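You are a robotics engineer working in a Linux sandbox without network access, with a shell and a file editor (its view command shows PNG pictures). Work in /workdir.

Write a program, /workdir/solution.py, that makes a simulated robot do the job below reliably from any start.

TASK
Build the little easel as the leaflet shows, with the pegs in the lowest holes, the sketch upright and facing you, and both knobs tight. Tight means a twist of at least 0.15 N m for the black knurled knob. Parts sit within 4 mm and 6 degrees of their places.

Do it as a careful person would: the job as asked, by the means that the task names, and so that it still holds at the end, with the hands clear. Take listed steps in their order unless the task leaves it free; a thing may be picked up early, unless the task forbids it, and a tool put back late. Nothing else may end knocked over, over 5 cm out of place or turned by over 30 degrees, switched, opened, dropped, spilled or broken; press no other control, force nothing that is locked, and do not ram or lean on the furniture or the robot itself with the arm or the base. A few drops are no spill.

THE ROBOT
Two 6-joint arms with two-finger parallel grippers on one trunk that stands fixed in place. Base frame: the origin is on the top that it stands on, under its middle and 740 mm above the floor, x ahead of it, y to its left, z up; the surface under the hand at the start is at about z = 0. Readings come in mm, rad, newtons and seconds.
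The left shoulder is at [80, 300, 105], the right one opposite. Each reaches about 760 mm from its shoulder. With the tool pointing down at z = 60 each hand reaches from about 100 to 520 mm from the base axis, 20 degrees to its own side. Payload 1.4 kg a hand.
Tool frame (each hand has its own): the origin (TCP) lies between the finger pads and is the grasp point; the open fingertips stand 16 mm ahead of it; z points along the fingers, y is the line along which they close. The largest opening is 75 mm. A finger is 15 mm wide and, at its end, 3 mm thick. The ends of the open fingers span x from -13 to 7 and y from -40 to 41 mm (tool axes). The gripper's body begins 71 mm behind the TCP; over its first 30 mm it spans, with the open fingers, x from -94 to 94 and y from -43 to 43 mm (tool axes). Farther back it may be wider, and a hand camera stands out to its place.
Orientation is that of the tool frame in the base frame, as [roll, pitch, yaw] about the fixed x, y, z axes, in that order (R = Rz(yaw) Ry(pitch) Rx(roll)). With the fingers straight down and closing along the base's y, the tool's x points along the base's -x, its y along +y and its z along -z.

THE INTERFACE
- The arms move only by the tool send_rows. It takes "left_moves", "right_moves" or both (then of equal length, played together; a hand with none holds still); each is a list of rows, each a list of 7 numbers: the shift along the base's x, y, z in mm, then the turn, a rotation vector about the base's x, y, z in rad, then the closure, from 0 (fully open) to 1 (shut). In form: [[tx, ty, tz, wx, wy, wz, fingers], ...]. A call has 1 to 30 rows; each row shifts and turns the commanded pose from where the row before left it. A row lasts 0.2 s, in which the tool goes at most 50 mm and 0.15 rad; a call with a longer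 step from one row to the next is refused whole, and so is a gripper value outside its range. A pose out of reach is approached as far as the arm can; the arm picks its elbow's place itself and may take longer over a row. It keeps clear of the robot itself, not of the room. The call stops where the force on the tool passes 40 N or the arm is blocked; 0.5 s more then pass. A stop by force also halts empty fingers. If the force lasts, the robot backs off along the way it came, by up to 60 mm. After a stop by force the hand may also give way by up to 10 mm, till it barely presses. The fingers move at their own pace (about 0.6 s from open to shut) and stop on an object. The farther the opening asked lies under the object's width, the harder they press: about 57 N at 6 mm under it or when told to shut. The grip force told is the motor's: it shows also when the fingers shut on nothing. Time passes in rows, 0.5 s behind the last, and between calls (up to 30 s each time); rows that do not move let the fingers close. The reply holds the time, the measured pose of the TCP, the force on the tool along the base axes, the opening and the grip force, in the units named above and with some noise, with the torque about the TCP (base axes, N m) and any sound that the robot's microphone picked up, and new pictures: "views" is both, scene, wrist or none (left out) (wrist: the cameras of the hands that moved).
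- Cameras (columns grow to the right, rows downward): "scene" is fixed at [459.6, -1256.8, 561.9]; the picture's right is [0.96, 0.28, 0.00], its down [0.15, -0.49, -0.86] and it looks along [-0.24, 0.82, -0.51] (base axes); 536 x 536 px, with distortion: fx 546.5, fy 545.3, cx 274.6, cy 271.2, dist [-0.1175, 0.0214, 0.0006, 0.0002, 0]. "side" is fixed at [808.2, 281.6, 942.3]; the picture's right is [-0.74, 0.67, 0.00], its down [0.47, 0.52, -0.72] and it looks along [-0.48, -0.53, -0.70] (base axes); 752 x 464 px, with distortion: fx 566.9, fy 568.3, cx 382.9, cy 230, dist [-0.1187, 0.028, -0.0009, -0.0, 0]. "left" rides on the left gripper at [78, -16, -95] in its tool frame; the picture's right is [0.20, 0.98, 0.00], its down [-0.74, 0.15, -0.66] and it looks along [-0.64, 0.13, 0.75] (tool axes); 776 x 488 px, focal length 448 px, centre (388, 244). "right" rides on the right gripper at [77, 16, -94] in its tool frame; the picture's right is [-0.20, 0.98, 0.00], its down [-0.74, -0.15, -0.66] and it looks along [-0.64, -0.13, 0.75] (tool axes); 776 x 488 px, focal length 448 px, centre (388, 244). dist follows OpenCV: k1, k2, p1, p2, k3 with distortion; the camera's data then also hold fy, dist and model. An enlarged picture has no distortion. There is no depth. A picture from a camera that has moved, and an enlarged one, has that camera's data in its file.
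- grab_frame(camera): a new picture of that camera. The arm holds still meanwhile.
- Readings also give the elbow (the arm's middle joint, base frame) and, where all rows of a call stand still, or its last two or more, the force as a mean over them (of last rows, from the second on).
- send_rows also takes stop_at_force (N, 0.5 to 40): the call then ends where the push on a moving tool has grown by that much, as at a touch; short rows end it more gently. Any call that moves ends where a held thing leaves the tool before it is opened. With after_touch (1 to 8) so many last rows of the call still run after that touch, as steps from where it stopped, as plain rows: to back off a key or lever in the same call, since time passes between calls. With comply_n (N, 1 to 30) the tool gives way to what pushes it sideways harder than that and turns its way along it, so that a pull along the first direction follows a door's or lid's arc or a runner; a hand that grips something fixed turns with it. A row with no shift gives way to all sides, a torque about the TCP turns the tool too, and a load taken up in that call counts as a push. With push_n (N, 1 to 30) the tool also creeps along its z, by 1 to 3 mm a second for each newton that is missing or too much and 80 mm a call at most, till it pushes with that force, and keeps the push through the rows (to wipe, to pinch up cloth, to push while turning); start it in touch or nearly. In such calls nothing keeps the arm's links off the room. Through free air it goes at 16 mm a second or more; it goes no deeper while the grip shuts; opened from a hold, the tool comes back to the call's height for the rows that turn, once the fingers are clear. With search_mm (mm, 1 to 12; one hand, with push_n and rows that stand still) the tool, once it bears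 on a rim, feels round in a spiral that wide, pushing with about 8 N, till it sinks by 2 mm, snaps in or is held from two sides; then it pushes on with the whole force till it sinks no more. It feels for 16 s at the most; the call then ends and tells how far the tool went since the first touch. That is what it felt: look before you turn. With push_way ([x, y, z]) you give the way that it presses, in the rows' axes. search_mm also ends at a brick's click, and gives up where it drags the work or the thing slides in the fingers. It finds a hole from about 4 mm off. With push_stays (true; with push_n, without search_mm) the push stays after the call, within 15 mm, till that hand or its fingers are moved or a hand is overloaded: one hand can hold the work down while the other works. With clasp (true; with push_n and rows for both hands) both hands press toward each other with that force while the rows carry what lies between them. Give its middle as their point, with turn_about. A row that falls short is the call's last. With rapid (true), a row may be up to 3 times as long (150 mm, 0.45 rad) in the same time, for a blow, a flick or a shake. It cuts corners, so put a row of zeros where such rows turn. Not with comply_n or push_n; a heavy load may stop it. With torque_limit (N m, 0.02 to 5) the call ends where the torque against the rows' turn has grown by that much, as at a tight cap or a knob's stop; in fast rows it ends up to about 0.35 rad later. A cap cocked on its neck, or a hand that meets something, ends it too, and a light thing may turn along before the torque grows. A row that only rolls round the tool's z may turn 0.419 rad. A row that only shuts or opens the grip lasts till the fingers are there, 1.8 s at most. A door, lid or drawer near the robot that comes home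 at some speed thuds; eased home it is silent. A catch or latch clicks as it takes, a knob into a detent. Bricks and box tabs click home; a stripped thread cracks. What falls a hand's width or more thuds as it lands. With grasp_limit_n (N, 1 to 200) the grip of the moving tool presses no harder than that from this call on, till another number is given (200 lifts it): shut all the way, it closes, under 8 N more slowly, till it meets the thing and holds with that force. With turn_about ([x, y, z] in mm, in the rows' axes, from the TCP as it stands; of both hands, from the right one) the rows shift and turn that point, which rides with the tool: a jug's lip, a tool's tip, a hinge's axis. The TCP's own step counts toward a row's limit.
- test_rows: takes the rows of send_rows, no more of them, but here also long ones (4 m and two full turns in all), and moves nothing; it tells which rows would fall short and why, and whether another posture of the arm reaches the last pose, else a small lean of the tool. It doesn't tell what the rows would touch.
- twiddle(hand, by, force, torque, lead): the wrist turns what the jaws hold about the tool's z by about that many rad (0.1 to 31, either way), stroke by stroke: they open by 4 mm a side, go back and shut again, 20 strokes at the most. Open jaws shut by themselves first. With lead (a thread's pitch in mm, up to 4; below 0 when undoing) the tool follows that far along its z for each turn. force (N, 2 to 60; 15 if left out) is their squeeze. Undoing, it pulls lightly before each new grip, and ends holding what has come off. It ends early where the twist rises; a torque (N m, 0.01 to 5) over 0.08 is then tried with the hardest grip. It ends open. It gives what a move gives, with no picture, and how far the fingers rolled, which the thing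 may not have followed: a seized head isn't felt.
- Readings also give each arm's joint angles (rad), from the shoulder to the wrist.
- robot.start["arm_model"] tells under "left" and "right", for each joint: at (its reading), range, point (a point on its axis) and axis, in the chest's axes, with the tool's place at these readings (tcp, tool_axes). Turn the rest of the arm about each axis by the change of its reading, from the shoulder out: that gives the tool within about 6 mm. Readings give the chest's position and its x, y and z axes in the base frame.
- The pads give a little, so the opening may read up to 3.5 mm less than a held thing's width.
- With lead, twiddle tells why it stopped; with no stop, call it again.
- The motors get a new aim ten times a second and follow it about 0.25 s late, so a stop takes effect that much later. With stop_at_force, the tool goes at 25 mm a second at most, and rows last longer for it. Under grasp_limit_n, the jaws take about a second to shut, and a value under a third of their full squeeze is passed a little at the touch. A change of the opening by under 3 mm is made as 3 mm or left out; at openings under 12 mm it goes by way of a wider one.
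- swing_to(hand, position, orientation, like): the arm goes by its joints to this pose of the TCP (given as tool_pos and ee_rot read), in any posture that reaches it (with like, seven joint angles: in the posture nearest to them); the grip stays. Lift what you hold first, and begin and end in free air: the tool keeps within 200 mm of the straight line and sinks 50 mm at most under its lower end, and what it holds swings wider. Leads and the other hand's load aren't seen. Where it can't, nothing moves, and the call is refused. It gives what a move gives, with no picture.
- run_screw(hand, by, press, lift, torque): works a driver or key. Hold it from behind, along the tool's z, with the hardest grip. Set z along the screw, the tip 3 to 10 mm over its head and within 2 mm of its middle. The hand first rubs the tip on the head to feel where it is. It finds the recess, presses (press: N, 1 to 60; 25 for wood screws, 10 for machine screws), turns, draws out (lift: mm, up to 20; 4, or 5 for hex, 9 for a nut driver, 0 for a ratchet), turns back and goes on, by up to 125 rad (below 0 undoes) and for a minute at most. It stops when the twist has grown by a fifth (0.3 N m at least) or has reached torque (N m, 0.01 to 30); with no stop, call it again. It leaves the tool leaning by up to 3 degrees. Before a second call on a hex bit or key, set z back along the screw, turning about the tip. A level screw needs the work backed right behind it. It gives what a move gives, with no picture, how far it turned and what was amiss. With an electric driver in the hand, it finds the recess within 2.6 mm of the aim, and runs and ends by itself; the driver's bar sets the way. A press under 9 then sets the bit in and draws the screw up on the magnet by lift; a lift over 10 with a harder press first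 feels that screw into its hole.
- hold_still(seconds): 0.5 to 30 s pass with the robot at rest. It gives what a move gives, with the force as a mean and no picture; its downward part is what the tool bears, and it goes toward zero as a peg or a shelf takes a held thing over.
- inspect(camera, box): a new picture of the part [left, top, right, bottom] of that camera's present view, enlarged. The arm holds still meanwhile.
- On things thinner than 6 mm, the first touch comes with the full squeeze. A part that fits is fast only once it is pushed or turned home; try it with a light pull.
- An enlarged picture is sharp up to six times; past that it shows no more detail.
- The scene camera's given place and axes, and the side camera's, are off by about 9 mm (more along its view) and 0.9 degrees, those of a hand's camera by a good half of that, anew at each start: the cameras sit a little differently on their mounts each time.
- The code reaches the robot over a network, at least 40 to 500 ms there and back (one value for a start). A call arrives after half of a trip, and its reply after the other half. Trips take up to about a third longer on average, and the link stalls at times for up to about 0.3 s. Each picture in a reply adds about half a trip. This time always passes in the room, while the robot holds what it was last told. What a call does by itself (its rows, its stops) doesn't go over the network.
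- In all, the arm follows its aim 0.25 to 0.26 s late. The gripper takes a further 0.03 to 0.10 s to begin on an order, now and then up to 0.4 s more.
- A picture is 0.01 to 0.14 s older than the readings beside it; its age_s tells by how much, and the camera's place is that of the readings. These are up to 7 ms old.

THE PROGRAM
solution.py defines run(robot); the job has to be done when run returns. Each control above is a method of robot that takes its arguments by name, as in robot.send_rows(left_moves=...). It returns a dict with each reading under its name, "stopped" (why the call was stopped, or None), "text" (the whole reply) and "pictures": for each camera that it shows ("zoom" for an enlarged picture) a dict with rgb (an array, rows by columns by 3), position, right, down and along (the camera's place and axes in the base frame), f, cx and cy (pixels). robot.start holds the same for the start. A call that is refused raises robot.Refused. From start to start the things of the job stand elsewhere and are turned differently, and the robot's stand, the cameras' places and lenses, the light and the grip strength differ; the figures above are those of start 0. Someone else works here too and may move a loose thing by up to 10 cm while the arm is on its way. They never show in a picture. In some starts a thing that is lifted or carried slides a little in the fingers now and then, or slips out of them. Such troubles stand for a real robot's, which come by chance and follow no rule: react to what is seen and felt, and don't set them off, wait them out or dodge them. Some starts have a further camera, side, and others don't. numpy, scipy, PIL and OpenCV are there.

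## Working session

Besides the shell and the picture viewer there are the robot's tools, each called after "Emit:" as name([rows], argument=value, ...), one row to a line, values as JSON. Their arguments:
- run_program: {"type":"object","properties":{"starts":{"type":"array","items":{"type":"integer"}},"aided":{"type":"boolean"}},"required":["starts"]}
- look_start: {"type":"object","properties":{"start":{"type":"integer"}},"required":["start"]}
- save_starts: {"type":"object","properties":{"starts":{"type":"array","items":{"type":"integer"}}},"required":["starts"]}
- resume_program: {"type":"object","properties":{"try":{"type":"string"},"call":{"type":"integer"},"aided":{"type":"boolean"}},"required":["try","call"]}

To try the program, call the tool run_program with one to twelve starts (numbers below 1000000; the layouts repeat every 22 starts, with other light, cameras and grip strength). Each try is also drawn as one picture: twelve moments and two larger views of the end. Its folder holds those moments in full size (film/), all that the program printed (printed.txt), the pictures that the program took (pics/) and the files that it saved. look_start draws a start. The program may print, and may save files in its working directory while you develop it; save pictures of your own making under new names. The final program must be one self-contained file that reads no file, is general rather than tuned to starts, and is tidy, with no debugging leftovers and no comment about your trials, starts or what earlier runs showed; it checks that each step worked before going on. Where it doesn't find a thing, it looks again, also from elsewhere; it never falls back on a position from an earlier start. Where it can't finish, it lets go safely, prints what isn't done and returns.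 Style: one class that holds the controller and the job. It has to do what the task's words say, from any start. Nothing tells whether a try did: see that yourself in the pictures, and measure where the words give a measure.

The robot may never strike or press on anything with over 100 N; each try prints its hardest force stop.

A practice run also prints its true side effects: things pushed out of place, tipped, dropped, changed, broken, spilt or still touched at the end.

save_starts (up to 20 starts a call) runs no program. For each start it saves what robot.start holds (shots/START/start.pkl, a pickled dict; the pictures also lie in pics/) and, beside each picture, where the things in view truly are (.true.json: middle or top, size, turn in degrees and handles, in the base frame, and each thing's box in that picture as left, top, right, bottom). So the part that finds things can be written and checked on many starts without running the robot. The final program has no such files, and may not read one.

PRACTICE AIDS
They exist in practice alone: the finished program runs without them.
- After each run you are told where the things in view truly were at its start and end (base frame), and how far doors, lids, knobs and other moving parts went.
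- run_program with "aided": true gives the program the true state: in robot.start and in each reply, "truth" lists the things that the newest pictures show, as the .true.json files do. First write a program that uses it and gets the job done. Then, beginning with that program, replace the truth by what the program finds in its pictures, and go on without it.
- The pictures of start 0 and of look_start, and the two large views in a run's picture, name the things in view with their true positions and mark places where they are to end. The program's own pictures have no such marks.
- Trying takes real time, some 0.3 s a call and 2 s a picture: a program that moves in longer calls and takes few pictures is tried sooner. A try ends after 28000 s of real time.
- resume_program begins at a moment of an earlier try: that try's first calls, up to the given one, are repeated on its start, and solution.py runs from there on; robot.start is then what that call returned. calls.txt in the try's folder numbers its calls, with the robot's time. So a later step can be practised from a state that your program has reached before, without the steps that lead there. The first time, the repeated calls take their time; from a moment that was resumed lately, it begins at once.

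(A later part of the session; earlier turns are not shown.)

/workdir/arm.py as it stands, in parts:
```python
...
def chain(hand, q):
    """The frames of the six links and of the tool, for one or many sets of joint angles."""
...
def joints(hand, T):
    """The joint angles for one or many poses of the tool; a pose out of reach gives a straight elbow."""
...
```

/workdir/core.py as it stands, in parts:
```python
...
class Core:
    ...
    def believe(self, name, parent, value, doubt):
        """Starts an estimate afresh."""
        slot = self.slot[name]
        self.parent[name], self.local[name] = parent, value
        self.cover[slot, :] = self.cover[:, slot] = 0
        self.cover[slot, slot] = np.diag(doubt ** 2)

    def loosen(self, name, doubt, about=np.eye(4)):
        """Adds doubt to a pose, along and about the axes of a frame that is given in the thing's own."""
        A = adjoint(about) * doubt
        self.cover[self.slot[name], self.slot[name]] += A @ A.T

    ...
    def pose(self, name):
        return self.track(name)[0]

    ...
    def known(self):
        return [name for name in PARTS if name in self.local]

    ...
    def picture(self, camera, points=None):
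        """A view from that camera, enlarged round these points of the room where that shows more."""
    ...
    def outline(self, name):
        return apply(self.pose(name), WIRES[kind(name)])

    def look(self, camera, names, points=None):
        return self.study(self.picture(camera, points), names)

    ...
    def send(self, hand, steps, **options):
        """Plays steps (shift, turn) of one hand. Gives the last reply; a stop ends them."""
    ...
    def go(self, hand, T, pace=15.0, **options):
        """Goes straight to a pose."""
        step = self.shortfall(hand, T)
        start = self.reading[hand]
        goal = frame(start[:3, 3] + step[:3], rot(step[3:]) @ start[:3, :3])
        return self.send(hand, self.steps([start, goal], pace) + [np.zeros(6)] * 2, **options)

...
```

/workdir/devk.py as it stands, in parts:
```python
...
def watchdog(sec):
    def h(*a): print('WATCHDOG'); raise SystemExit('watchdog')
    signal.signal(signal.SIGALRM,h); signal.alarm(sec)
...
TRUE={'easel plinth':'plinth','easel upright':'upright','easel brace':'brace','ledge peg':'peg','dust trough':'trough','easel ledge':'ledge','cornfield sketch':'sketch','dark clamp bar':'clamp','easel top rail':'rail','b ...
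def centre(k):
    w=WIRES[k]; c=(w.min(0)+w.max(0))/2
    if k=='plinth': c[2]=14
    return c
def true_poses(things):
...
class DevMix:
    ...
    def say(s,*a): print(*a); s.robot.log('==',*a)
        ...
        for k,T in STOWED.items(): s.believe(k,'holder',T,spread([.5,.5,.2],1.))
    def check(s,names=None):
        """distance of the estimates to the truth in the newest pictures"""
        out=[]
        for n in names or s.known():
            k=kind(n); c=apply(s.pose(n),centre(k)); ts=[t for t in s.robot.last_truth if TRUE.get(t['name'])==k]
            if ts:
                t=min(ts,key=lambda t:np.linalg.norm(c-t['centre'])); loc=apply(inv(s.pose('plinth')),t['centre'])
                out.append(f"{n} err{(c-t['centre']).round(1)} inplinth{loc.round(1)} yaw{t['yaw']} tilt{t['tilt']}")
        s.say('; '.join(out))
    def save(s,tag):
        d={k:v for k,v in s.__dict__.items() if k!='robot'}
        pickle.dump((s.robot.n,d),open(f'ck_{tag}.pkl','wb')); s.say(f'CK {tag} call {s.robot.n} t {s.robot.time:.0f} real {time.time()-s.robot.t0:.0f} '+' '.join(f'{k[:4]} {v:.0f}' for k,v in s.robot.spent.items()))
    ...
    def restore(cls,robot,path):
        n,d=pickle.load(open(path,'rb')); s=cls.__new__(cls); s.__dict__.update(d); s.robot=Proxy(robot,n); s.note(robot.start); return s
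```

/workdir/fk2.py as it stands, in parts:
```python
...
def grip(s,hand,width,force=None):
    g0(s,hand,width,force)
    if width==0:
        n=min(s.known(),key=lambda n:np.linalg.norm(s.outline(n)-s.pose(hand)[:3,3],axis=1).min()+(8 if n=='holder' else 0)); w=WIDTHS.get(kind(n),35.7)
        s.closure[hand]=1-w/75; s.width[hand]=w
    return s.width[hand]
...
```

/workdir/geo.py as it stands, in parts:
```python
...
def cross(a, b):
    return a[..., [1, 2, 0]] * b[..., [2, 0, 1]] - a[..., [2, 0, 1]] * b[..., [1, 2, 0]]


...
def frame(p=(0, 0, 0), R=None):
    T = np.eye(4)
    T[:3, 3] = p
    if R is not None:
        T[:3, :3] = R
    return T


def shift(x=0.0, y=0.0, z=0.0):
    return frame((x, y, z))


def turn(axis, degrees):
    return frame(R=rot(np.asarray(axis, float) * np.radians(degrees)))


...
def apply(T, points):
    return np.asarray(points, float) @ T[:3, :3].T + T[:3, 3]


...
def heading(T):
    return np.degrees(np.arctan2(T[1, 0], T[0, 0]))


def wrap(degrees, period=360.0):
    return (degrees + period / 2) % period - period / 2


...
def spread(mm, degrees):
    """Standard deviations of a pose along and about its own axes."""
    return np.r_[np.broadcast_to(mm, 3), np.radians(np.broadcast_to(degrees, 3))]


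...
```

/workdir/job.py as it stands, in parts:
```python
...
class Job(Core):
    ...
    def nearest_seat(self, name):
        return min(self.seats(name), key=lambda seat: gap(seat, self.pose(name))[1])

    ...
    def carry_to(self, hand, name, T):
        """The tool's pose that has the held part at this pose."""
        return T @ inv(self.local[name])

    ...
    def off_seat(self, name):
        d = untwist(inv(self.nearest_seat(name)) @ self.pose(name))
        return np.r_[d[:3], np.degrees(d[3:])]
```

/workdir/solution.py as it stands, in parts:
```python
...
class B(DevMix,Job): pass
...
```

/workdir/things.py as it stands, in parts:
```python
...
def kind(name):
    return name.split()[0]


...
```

View /workdir/m.png

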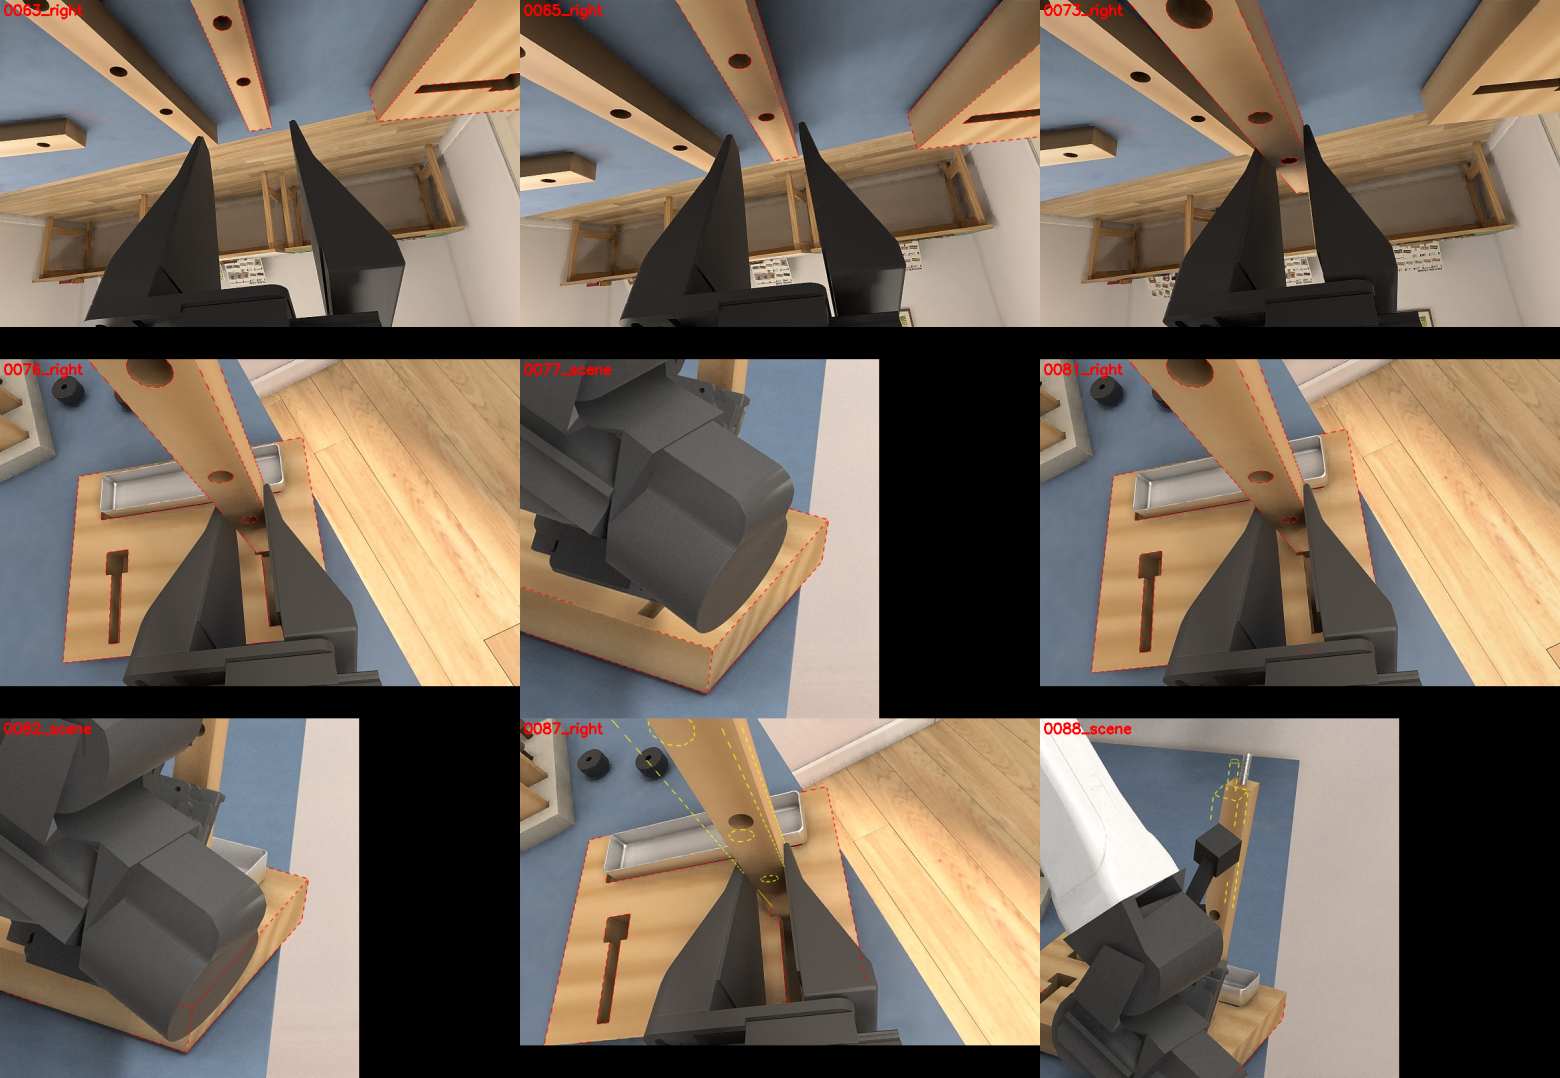

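```bash
cd /workdir; cat > stiff.py <<'EOF'
from devk import *
def load(run):
    f=open(f'/workdir/runs/{run}/raw.pkl','rb'); out=[]
    while True:
        try: out.append(pickle.load(f))
        except EOFError: return out
def jac(h,q):
    F=chain(h,q); ax=F[np.arange(6),:3,AXES]; return np.c_[cross(ax,F[6,:3,3]-F[:6,:3,3])/1000,ax].T
def rd(r,h): return frame(r[h+'_tool_pos'],Rotation.from_euler('xyz',r[h+'_ee_rot']).as_matrix())
if __name__=='__main__':
    h='right'; prev=None; A=[];B=[]
    for n,name,kw,r in load(sys.argv[1]):
        if name!='send_rows' or h+'_moves' not in kw: continue
        T=rd(r,h); q=joints(h,T); tau=jac(h,q).T@np.r_[r[h+'_force'],r[h+'_ft_torque']]
        if prev is not None:
            C=prev[0].copy()
            for m in kw[h+'_moves']: C=frame(C[:3,3]+m[:3],rot(m[3:6])@C[:3,:3])
            dc=np.degrees(joints(h,C)-prev[1]); dq=np.degrees(q-prev[1])
            print(n,'dcmd',dc,'dq',dq,'tau',tau)
            if np.abs(dc).max()<8 and 'push_n' not in kw: A.append(np.radians(dc-dq)); B.append(tau-prev[2])
        prev=(T,q,tau)
    A=np.array(A);B=np.array(B)
    print('kp',-(A*B).sum(0)/(A*A).sum(0),'inv',-(B*B).sum(0)/(A*B).sum(0),'corr',[np.corrcoef(A[:,i],B[:,i])[0,1].round(2) for i in range(6)])
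EOF
python3 stiff.py 014_start0; (while true; do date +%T; ps -eo pid,pcpu,rss,cmd --sort=-pcpu | head -5 | cut -c1-150; sleep 15; done > /tmp/psmon.txt 2>&1 &) ; sleep 1; cat /tmp/psmon.txt
```

```text
64 dcmd [ 0.66  4.93  2.78 -7.82  0.54  1.67] dq [ 0.65  4.82  2.65 -7.88  0.1   1.68] tau [-0.23 -0.79 -0.71 -0.1   0.07 -0.02]
66 dcmd [0.32 0.14 0.16 0.1  0.53 0.  ] dq [ 0.2   0.16  0.26 -0.25  0.1   0.24] tau [-0.5  -0.62 -0.25  0.19  0.22 -0.08]
67 dcmd [ 0.1   2.05  3.24 -5.11  0.36 -0.19] dq [ 0.35  1.74  3.49 -5.03  0.68  0.06] tau [-0.22 -1.   -0.98 -0.24  0.08 -0.08]
68 dcmd [-0.24  0.31 -0.31 -0.11 -0.35 -0.24] dq [-0.26  0.48 -0.44  0.42 -0.07  0.04] tau [-0.02 -0.87  0.39  0.79  0.06  0.06]
69 dcmd [ 0.03 -0.17  0.09 -0.54 -0.28 -0.28] dq [ 0.02 -0.05 -0.03 -0.85 -0.03 -0.06] tau [-0.16 -0.04  0.49  0.49  0.09  0.1 ]
70 dcmd [ 0.01 -0.12  0.12  0.3  -0.25 -0.21] dq [ 0.03  0.02 -0.04  0.02  0.02  0.03] tau [-0.03  0.52  1.61  0.98 -0.    0.11]
71 dcmd [0. 0. 0. 0. 0. 0.] dq [ 0.02  0.02 -0.05  0.04 -0.05 -0.09] tau [-0.22  0.5   1.9   1.23  0.1   0.08]
72 dcmd [ 0.   -3.94 -6.9  10.82 -0.01  0.  ] dq [-0.03 -3.82 -6.45 10.33  0.   -0.04] tau [-0.26  1.28  1.11  0.14  0.16 -0.01]
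74 dcmd [  0.67  21.54 -18.86  29.34 -44.67  77.17] dq [  0.73  20.54 -18.28  27.64 -43.26  76.78] tau [ 1.11  0.    1.41  0.84  0.09 -0.25]
75 dcmd [ 1.03  7.01 -4.65 11.41 -3.44 12.27] dq [ 1.14  6.72 -3.92 10.73 -3.79 13.23] tau [ 1.64  0.1   1.69  0.86  0.37 -0.36]
78 dcmd [-0.05  2.01  2.09 -2.4  -1.05  0.07] dq [-0.2   2.26  1.42 -0.9  -1.    0.06] tau [-0.18 -0.6  -0.48  0.07 -0.19  0.07]
79 dcmd [ 0.13  0.01  0.11 -0.99 -0.13 -0.15] dq [ 0.13  0.26  0.06 -0.89 -0.34 -0.13] tau [ 1.34 -0.06  1.47  0.86  0.3  -0.24]
80 dcmd [ 0.   -0.27  0.05 -0.1   0.18 -0.01] dq [ 0.09 -0.11  0.11 -0.14  0.09 -0.12] tau [-0.83  0.91  0.03 -0.41  0.57  0.09]
83 dcmd [-0.1  -0.46  0.35 -0.26  0.28  0.09] dq [-0.07 -0.56  0.58 -0.65 -0.01  0.12] tau [-1.38  0.89 -0.72 -0.8   0.38  0.23]
84 dcmd [-0.04  0.36 -0.68  0.72  0.24 -0.13] dq [-0.01  0.13 -1.02  0.56  0.05 -0.12] tau [ 0.32 -0.31  0.1   0.16 -0.12 -0.06]
85 dcmd [-0.03  0.23  0.31  0.16  0.18  0.01] dq [-0.12  0.02  0.39 -0.08 -0.05  0.07] tau [ 0.22 -0.33 -0.04  0.08 -0.16 -0.06]
86 dcmd [0. 0. 0. 0. 0. 0.] dq [-0.52  6.97 -0.38  1.35 -5.16 -5.09] tau [-0.02 -0.69  0.2   0.35 -0.14 -0.14]
kp [110.36 113.08  42.12 -11.03 -10.75  -1.14] inv [ 3424.57   390.29  2109.93  -686.84  -329.92 -4541.68] corr [np.float64(-0.18), np.float64(-0.54), np.float64(-0.12), np.float64(0.12), np.float64(0.21), np.float64(0.11)]
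17:04:42
  PID %CPU   RSS CMD
 2225  0.3     0 [kdamond.0]
    1  0.3 12864 /process_api --firecracker-init --addr 0.0.0.0:2024 --max-ws-buffer-size 32768 --block-local-connections --log-vsock-port 5002 --cont
 2256  0.0     0 [kworker/0:2-events]
```

```bash
pkill -f psmon; pkill -f "sleep 15"; for p in $(pgrep -f "while true"); do kill $p; done 2>/dev/null; cd /workdir; cat > solution.py <<'EOF'
import sys; sys.path.insert(0,'/workdir')
from devk import *
from job import *
class B(DevMix,Job): pass
def run(robot):
    watchdog(600)
    b=B.restore(robot,'/workdir/runs/014_start0/ck_before.pkl')
    h,n='right','upright 1'
    z=[np.zeros(6)]
    def st(tag,r): b.say(tag,b.off_seat(n),np.degrees(joints(h,b.reading[h])),r.get('right_mean force'),(r['stopped'] or '')[:90])
    x=b.pose('plinth')[:3,0]
    st('side',b.send(h,[np.r_[x*7,0,0,0]]*2+z*3))
    for i in range(4): st('down',b.send(h,[np.r_[0,0,-3,0,0,0]]+z*4))
    st('up',b.send(h,[np.r_[0,0,6,0,0,0]]*2+[np.r_[-x*6.2,0,0,0]]*2+z*3))
    b.look(h,['plinth']); 
    st('search',b.send(h,z*2,push_n=3,push_way=[0,0,-1],search_mm=4))
    b.loosen(n,spread([1,.1,1],[.1,3,.1]),shift(z=70)); b.look(h,['plinth',n]); b.say(b.off_seat(n)); b.check([n])
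    st('go',b.go(h,b.carry_to(h,n,b.nearest_seat(n)),4))
    b.loosen(n,spread([1,.1,1],[.1,3,.1]),shift(z=70)); b.look(h,['plinth',n]); b.say(b.off_seat(n)); b.check([n])
    b.grip(h,24); b.send(h,z*3)
    b.look(h,['plinth']); b.check([n])
EOF
```

```text
(no output)
```

Emit:
resume_program(try="014_start0", call=85, aided=true)

```text
start 0: the program ran to its end; ended at 185 s after 14 calls; force stops 0; side effects: easel post0 is still touched; picture: runs/015_start0/film.png
truly, at the start (base frame, mm): easel plinth middle [273.0, -285.0, 14.0], turned 92.0 degrees; easel upright middle [326.0, -451.0, 9.0], turned 82.0 degrees; easel brace middle [240.0, -95.0, 31.0], turned 90.0 degrees; ledge peg middle [245.0, -8.0, 31.0], turned 90.0 degrees; easel upright middle [334.0, -513.0, 9.0], turned 88.0 degrees; easel brace middle [240.0, -50.0, 31.0], turned 90.0 degrees; ledge peg middle [245.0, 36.0, 31.0], turned 90.0 degrees; dust trough middle [409.0, -305.0, 8.0], turned 84.0 degrees; easel ledge middle [186.0, -681.0, 12.0], turned 86.0 degrees; cornfield sketch middle [180.0, -30.0, 56.0], turned 90.0 degrees; dark clamp bar middle [284.0, -648.0, 10.0], turned 88.0 degrees; easel top rail middle [376.0, -685.0, 7.0], turned 75.0 degrees; black knurled knob middle [374.0, -96.0, 8.0], turned 114.0 degrees; black knurled knob middle [312.0, -52.0, 8.0], turned 95.0 degrees
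truly, at the end (base frame, mm): easel plinth middle [381.0, -279.0, 14.0], turned 162.0 degrees; easel upright middle [410.0, -351.0, 113.0], turned -21.0 degrees; easel brace middle [240.0, -95.0, 31.0], turned 90.0 degrees; ledge peg middle [245.0, -8.0, 31.0], turned 90.0 degrees; easel upright middle [334.0, -513.0, 9.0], turned 88.0 degrees; easel brace middle [240.0, -50.0, 31.0], turned 90.0 degrees; ledge peg middle [245.0, 36.0, 31.0], turned 90.0 degrees; dust trough middle [401.0, -234.0, 34.0], turned -19.0 degrees; easel ledge middle [186.0, -681.0, 12.0], turned 86.0 degrees; cornfield sketch middle [180.0, -30.0, 56.0], turned 90.0 degrees; dark clamp bar middle [284.0, -648.0, 10.0], turned 88.0 degrees; easel top rail middle [376.0, -685.0, 7.0], turned 75.0 degrees; black knurled knob middle [374.0, -96.0, 8.0], turned 114.0 degrees; black knurled knob middle [312.0, -52.0, 8.0], turned 95.0 degrees
side [-13.45  -4.69  20.89  -0.92  -0.     0.29] [-24.52  29.73 101.42  62.63 -55.19  74.2 ] [3.55, -4.18, -2.28] 
down [-13.13  -4.57  19.98  -0.79  -0.     0.27] [-24.57  29.77 101.57  62.36 -55.2   74.13] [2.03, -2.85, 0.62] 
down [-13.99  -4.07  19.21  -0.64   0.36   0.27] [-24.54  29.99 101.7   62.01 -55.62  74.02] [-0.39, -1.17, 2.98] 
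down [-15.42  -3.65  18.7   -0.52   0.95   0.  ] [-24.52  30.02 102.21  61.18 -56.32  74.32] [-1.22, -1.09, 4.07] 
down [-16.57  -2.95  18.63  -0.59   1.55  -0.18] [-24.52  30.3  102.27  60.93 -56.96  74.4 ] [-1.09, -0.52, 5.13] 
up [-3.14 -0.83 25.55 -0.26  0.64 -0.39] [-26.33  30.3   99.91  65.11 -55.75  71.79] [-3.85, 4.27, -0.38] 
search [-6.75 -1.2  18.08  0.26  4.31 -0.04] [-27.09  33.35 100.4   65.38 -58.78  67.64] [-0.78, -0.39, 5.05] 
[-6.5   1.14 20.57  0.19  4.71 -0.35]
upright 1 err[-1.7  4.9  1.1] inplinth[ -7.3 -63.8 144.1] yaw-19.0 tilt5
go [-8.18 -0.3  17.71 -0.19  4.3  -1.23] [-26.82  32.51 101.93  62.84 -58.84  70.21] [-0.06, -7.77, 13.29] 
[-7.65  0.79 20.14 -0.57  4.57 -1.35]
upright 1 err[-1.2  5.   0.7] inplinth[ -6.1 -64.5 144.1] yaw-20.0 tilt5
upright 1 err[20.9 53.5  0.5] inplinth[-56.3 -52.2 113.1] yaw-21.0 tilt47
```

```bash
cd /workdir; python3 - <<'EOF'
s=open('devk.py').read()
a=s.index("    def check(s,names=None):"); b=s.index("    def save(s,tag):")
s=s[:a]+'''    def check(s,names=None):
        """true places in the true plinth's frame, and the estimates' errors there"""
        out=[]; P=s.pose('plinth'); pl=[t for t in s.robot.last_truth if t['name']=='easel plinth']
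        Q=true_poses(pl)['plinth'] if pl else P
        for n in names or s.known():
            k=kind(n); c=apply(s.pose(n),centre(k)); ts=[t for t in s.robot.last_truth if TRUE.get(t['name'])==k]
            if ts:
                t=min(ts,key=lambda t:np.linalg.norm(c-t['centre'])); loc=apply(inv(Q),t['centre'])
                out.append(f"{n} err{(c-t['centre']).round(1)}" if n=='plinth' else f"{n} TRUE{loc.round(1)} err{(apply(inv(P),c)-loc).round(1)} yaw{wrap(t['yaw']-90-heading(Q)):.0f} tilt{t['tilt']}")
        s.say('; '.join(out))
'''+s[b:]
open('devk.py','w').write(s)
EOF
cat > solution.py <<'EOF'
import sys; sys.path.insert(0,'/workdir')
from devk import *
from job import *
class B(DevMix,Job): pass
def run(robot):
    watchdog(600)
    b=B.restore(robot,'/workdir/runs/014_start0/ck_in.pkl')
    h,n='right','upright 1'
    z=[np.zeros(6)]
    def see():
        b.believe(n,'plinth',SEATS[n]@turn(Z,180),spread([.5,.5,3],[2,2,1])); b.look(h,['plinth',n]); b.look('scene',[n],b.outline(n)); b.say(b.off_seat(n)); b.check([n])
    b.grip(h,30); b.send(h,z*3); see()
    P=b.pose('plinth'); y=P[:3,1]
    b.go(h,b.pose(h)@shift(z=-60)); see()
    b.go(h,b.pose(h)@shift(z=60)); 
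    for s in (1,-1):
        b.send(h,[np.r_[s*y*(5 if s>0 else 10),0,0,0]]*2+z*3); see()
    b.send(h,[np.r_[y*5,0,0,0]]*2+z*3); see()
    b.go(h,b.pose(h)@shift(z=-60)); see()
    b.save('free')
EOF
```

```text
(no output)
```

Emit:
resume_program(try="014_start0", call=88, aided=true)

```text
start 0: the program ran to its end; ended at 179 s after 20 calls; force stops 0; side effects: none; picture: runs/016_start0/film.png
truly, at the start (base frame, mm): easel plinth middle [273.0, -285.0, 14.0], turned 92.0 degrees; easel upright middle [326.0, -451.0, 9.0], turned 82.0 degrees; easel brace middle [240.0, -95.0, 31.0], turned 90.0 degrees; ledge peg middle [245.0, -8.0, 31.0], turned 90.0 degrees; easel upright middle [334.0, -513.0, 9.0], turned 88.0 degrees; easel brace middle [240.0, -50.0, 31.0], turned 90.0 degrees; ledge peg middle [245.0, 36.0, 31.0], turned 90.0 degrees; dust trough middle [409.0, -305.0, 8.0], turned 84.0 degrees; easel ledge middle [186.0, -681.0, 12.0], turned 86.0 degrees; cornfield sketch middle [180.0, -30.0, 56.0], turned 90.0 degrees; dark clamp bar middle [284.0, -648.0, 10.0], turned 88.0 degrees; easel top rail middle [376.0, -685.0, 7.0], turned 75.0 degrees; black knurled knob middle [374.0, -96.0, 8.0], turned 114.0 degrees; black knurled knob middle [312.0, -52.0, 8.0], turned 95.0 degrees
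truly, at the end (base frame, mm): easel plinth middle [382.0, -280.0, 14.0], turned 162.0 degrees; easel upright middle [437.0, -305.0, 121.0], turned -18.0 degrees; easel brace middle [240.0, -95.0, 31.0], turned 90.0 degrees; ledge peg middle [245.0, -8.0, 31.0], turned 90.0 degrees; easel upright middle [334.0, -513.0, 9.0], turned 88.0 degrees; easel brace middle [240.0, -50.0, 31.0], turned 90.0 degrees; ledge peg middle [245.0, 36.0, 31.0], turned 90.0 degrees; dust trough middle [402.0, -235.0, 34.0], turned -19.0 degrees; easel ledge middle [186.0, -681.0, 12.0], turned 86.0 degrees; cornfield sketch middle [180.0, -30.0, 56.0], turned 90.0 degrees; dark clamp bar middle [284.0, -648.0, 10.0], turned 88.0 degrees; easel top rail middle [376.0, -685.0, 7.0], turned 75.0 degrees; black knurled knob middle [374.0, -96.0, 8.0], turned 114.0 degrees; black knurled knob middle [312.0, -52.0, 8.0], turned 95.0 degrees
[-0.05  0.03 -2.73  0.02  0.11 -0.17]
upright 1 TRUE[ -0.3 -60.  121. ] err[0.1 0.  1.3] yaw-180 tilt0
[ 0.1   0.08 -2.45 -0.01  0.2  -0.19]
upright 1 TRUE[ -0.3 -60.  121. ] err[-0.2 -0.1  1.5] yaw-180 tilt0
[-0.04  0.19 -2.6   1.07  0.2  -0.25]
upright 1 TRUE[ -0.9 -58.1 121. ] err[0.5 0.1 1.4] yaw-180 tilt1
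[-0.3  -0.16 -3.34 -1.79 -0.36  0.2 ]
upright 1 TRUE[  0.6 -62.9 121. ] err[ 0.4 -0.6  0.6] yaw-180 tilt2
[-0.15  0.07 -3.19 -0.28  0.1  -0.02]
upright 1 TRUE[ -0.3 -60.  121. ] err[ 0.2 -0.6  0.8] yaw-180 tilt0
[-0.06  0.32 -2.75 -0.25  0.11  0.06]
upright 1 TRUE[ -0.3 -60.  121. ] err[ 0.1 -0.8  1.2] yaw-180 tilt0
CK free call 108 t 179 real 35 send 14 grab 8 insp 10
```

```bash
cd /workdir; cat t11.py; cat lay.py
python3 lay.py 2>/dev/null | head -30
```

```text
from fake import *
class B(DevMix,Core): pass
os.chdir('/tmp/fk')
f=Fake(0); b=B(Proxy(f)); b.from_truth()
ORDER=['trough','upright 1','upright 2','brace 1','brace 2','peg 1','peg 2','ledge','sketch','clamp','rail','knob 1','knob 2']
def test(E):
    out=[]
    for i,n in enumerate(ORDER):
        if n=='trough': continue
        k=kind(n); placed={'plinth':E}|{m:E@SEATS[m] for m in ORDER[:i]}
        res=''
        for h in ('right','left') if k in('peg','ledge') else ('right',):
            ob=b.obstacles(h,[n,'left','right'],placed); S=E@SEATS[n]; w=WIDTHS[k]; opts=GRASPS[k]
            up={'upright':35,'brace':25,'ledge':170,'sketch':22,'clamp':58,'rail':36,'knob':22}.get(k)
            st=[(shift(z=up)@S if up else S@shift(z=45),w,ob),(S,w+8,ob)]
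            if k=='ledge' and h=='right': st[1]=(E@shift(z=190),w+8,ob)
            if k=='ledge' and h=='left':
                opts=[(abs(y)/50+abs(l)/30,tipped((14,y,12),-X,way*Z,l)) for y in(-35,35) for way in(1,-1) for l in range(-30,31,10)]; st=[(E@shift(z=190),40,ob),(S,34,ob),(S@shift(40),34,ob)]
            if k=='upright': opts=[o for o in opts if abs(o[1][1,1])>.9]
            r=b.rate(h,opts,st,20)
            res+=('%3.1f'%r[0][0] if r else ' - ')+'/'
        out.append(n[:2]+n[-1]+':'+res[:-1])
    return ' '.join(out)
for r in(210,250,290,330):
  for az in(-10,10,30):
    for rel in(40,55,70,78):
        E=flat(60+r*np.cos(np.radians(az)),-300+r*np.sin(np.radians(az)),az+rel); print(r,az,rel,test(E),flush=True)
import json,glob,numpy as np,collections,pickle
D=collections.defaultdict(list)
for s in range(40):
    seen={}
    for f in glob.glob(f'shots/{s}/pics/*.true.json'):
        for t in json.load(open(f))['things']:
            seen[(t['name'],tuple(t['centre']))]=t
    st=pickle.load(open(f'shots/{s}/start.pkl','rb'))
    if s<23: print(s,list(st['pictures']),len(seen),st['right_tool_pos'],st['left_tool_pos'],st['chest position'],st['arm_model']['right']['point'][0])
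    for k in sorted(seen): D[k[0]].append((s,seen[k]['centre'],seen[k]['yaw'],seen[k]['size'],seen[k]['tilt']))
for n in D:
    print(n,set(tuple(d[3]) for d in D[n]),set(d[4] for d in D[n]))
    print('  '+' | '.join(f"{d[0]}:{d[1][0]:.0f},{d[1][1]:.0f},{d[1][2]:.0f}@{d[2]:.0f}" for d in D[n] if d[0]<24))
0 ['scene', 'right', 'left', 'side'] 14 [399.6, -296.8, 130.7] [399.9, 296.6, 117.3] [-0.0, -0.0, 104.9] [60.0, -300.0, -40.9]
1 ['scene', 'right', 'left', 'side'] 14 [399.4, -296.7, 130.9] [399.5, 296.1, 130.4] [0.1, 0.1, 104.9] [60.0, -300.0, -40.9]
2 ['scene', 'right', 'left', 'side'] 14 [399.7, -296.5, 130.9] [399.7, 296.6, 122.1] [0.0, 0.0, 105.1] [60.0, -300.0, -40.9]
3 ['scene', 'right', 'left', 'side'] 14 [399.5, -296.6, 130.6] [399.3, 296.3, 135.4] [0.0, 0.0, 105.3] [60.0, -300.0, -40.9]
4 ['scene', 'right', 'left', 'side'] 15 [398.7, -303.5, 130.4] [399.7, 296.6, 130.1] [-0.6, -0.6, 105.0] [60.0, -300.0, -40.9]
5 ['scene', 'right', 'left', 'side'] 14 [399.4, -296.5, 130.9] [399.5, 296.4, 130.3] [-0.1, 0.0, 104.9] [60.0, -300.0, -40.9]
6 ['scene', 'right', 'left', 'side'] 14 [399.9, -297.0, 130.5] [399.9, 296.7, 130.2] [0.0, 0.1, 104.9] [60.0, -300.0, -40.9]
7 ['scene', 'right', 'left', 'side'] 14 [399.3, -296.8, 130.5] [399.5, 296.3, 130.2] [-0.1, -0.1, 105.0] [60.0, -300.0, -40.9]
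8 ['scene', 'right', 'left', 'side'] 14 [398.9, -297.3, 131.8] [399.5, 295.8, 132.3] [0.0, 0.2, 105.1] [60.0, -300.0, -40.9]
9 ['scene', 'right', 'left', 'side'] 14 [399.7, -296.7, 130.6] [399.7, 296.9, 131.7] [0.1, 0.1, 105.1] [60.0, -300.0, -40.9]
10 ['scene', 'right', 'left', 'side'] 14 [399.6, -296.7, 130.9] [399.6, 296.9, 130.3] [-0.1, 0.0, 104.9] [60.0, -300.0, -40.9]
11 ['scene', 'right', 'left', 'side'] 14 [399.7, -297.1, 130.5] [399.9, 296.1, 118.9] [-0.0, 0.1, 104.8] [60.0, -300.0, -40.9]
12 ['scene', 'right', 'left', 'side'] 14 [399.4, -296.9, 130.7] [399.4, 296.0, 130.1] [-0.2, -0.0, 104.9] [60.0, -300.0, -40.9]
13 ['scene', 'right', 'left', 'side'] 14 [399.6, -297.3, 130.7] [399.8, 296.7, 129.9] [-0.0, 0.1, 104.7] [60.0, -300.0, -40.9]
14 ['scene', 'right', 'left', 'side'] 14 [399.7, -296.5, 130.6] [399.4, 296.5, 130.1] [0.1, 0.2, 105.0] [60.0, -300.0, -40.9]
15 ['scene', 'right', 'left', 'side'] 14 [399.6, -297.0, 130.6] [399.8, 296.5, 130.1] [0.0, 0.1, 104.8] [60.0, -300.0, -40.9]
16 ['scene', 'right', 'left', 'side'] 14 [399.8, -296.7, 130.8] [399.6, 296.2, 130.1] [-0.1, 0.1, 104.9] [60.0, -300.0, -40.9]
17 ['scene', 'right', 'left', 'side'] 14 [399.0, -296.5, 130.4] [399.2, 297.2, 130.1] [-0.2, -0.1, 105.1] [60.0, -300.0, -40.9]
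18 ['scene', 'right', 'left', 'side'] 14 [399.9, -296.6, 131.2] [399.6, 296.5, 132.0] [-0.2, -0.0, 104.9] [60.0, -300.0, -40.9]
19 ['scene', 'right', 'left', 'side'] 14 [399.4, -296.5, 130.9] [399.4, 296.2, 130.0] [0.0, 0.0, 105.2] [60.0, -300.0, -40.9]
20 ['scene', 'right', 'left', 'side'] 14 [399.5, -297.1, 130.8] [399.7, 295.7, 130.7] [-0.0, -0.0, 105.1] [60.0, -300.0, -40.9]
21 ['scene', 'right', 'left', 'side'] 14 [399.3, -296.7, 130.8] [400.0, 296.6, 117.8] [0.0, -0.0, 105.0] [60.0, -300.0, -40.9]
22 ['scene', 'right', 'left', 'side'] 14 [399.7, -296.8, 130.5] [399.7, 296.8, 117.5] [-0.1, -0.1, 105.0] [60.0, -300.0, -40.9]
black knurled knob {(30.0, 30.0, 16.0)} {0}
  0:312,-52,8@95 | 0:374,-96,8@114 | 1:407,-79,8@62 | 1:485,-59,8@120 | 2:407,-125,8@112 | 2:464,-11,8@80 | 3:405,-119,8@118 | 3:447,-43,8@101 | 4:262,137,8@175 | 4:318,157,8@139 | 5:403,61,8@85 | 5:418,-46,8@89 | 6:381,-63,8@74 | 6:401,42,8@105 | 7:387,-82,8@62 | 7:476,-61,8@125 | 8:399,-127,8@70 | 8:424,-44,8@53 | 9:356,-9,8@114 | 9:384,-185,8@109 | 10:382,-37,8@75 | 10:394,44,8@122 | 11:387,-78,8@100 | 11:390,-27,8@84 | 12:321,12,8@85 | 12:357,-173,8@106 | 13:332,-4,8@65 | 13:388,-94,8@90 | 14:371,-56,8@84 | 14:446,-69,8@68 | 15:377,-75,8@64 | 15:451,41,8@75 | 16:214,-190,8@81 | 16:341,-20,8@119 | 17:313,-105,8@73 | 17:417,-126,8@129 | 18:314,-159,8@90 | 18:379,-56,8@70 | 19:340,-86,8@69 | 19:355,8,8@55 | 20:336,-122,8@95 | 20:373,-193,8@89 | 21:357,-109,8@79 | 21:404,-219,8@101 | 22:312,-52,8@95 | 22:374,-96,8@114 | 23:407,-79,8@62 | 23:485,-59,8@120
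cornfield sketch {(130.0, 6.0, 100.0)} {0}
  0:180,-30,56@90 | 1:230,20,56@90 | 2:230,20,56@90 | 3:180,-30,56@90 | 4:113,70,56@135 | 5:230,20,56@90 | 6:230,20,56@90 | 7:230,20,56@90 | 8:180,-30,56@90 | 9:180,-30,56@90 | 10:230,20,56@90 | 11:180,-30,56@90 | 12:180,-30,56@90 | 13:180,-30,56@90 | 14:230,20,56@90 | 15:230,20,56@90 | 16:130,-30,56@90 | 17:180,-30,56@90 | 18:180,-30,56@90 | 19:180,-30,56@90 | 20:180,-30,56@90 | 21:180,-30,56@90 | 22:180,-30,56@90 | 23:230,20,56@90
dark clamp bar {(170.0, 48.0, 20.0)} {0}
  0:284,-648,10@88 | 1:329,-591,10@83 | 2:290,-632,10@105 | 3:257,-654,10@121 | 4:624,-344,10@116 | 5:320,-619,10@87 | 6:342,-578,10@93 | 7:334,-638,10@83 | 8:293,-680,10@87 | 9:286,-677,10@89 | 10:319,-631,10@78 | 11:269,-686,10@85 | 12:271,-677,10@83 | 13:259,-678,10@105 | 14:327,-608,10@86 | 15:335,-600,10@92 | 16:215,-647,10@88 | 17:271,-621,10@99 | 18:272,-648,10@99 | 19:285,-667,10@84 | 20:280,-655,10@100 | 21:274,-689,10@102 | 22:284,-648,10@88 | 23:329,-591,10@83
dust trough {(150.0, 34.0, 16.0)} {0}
```

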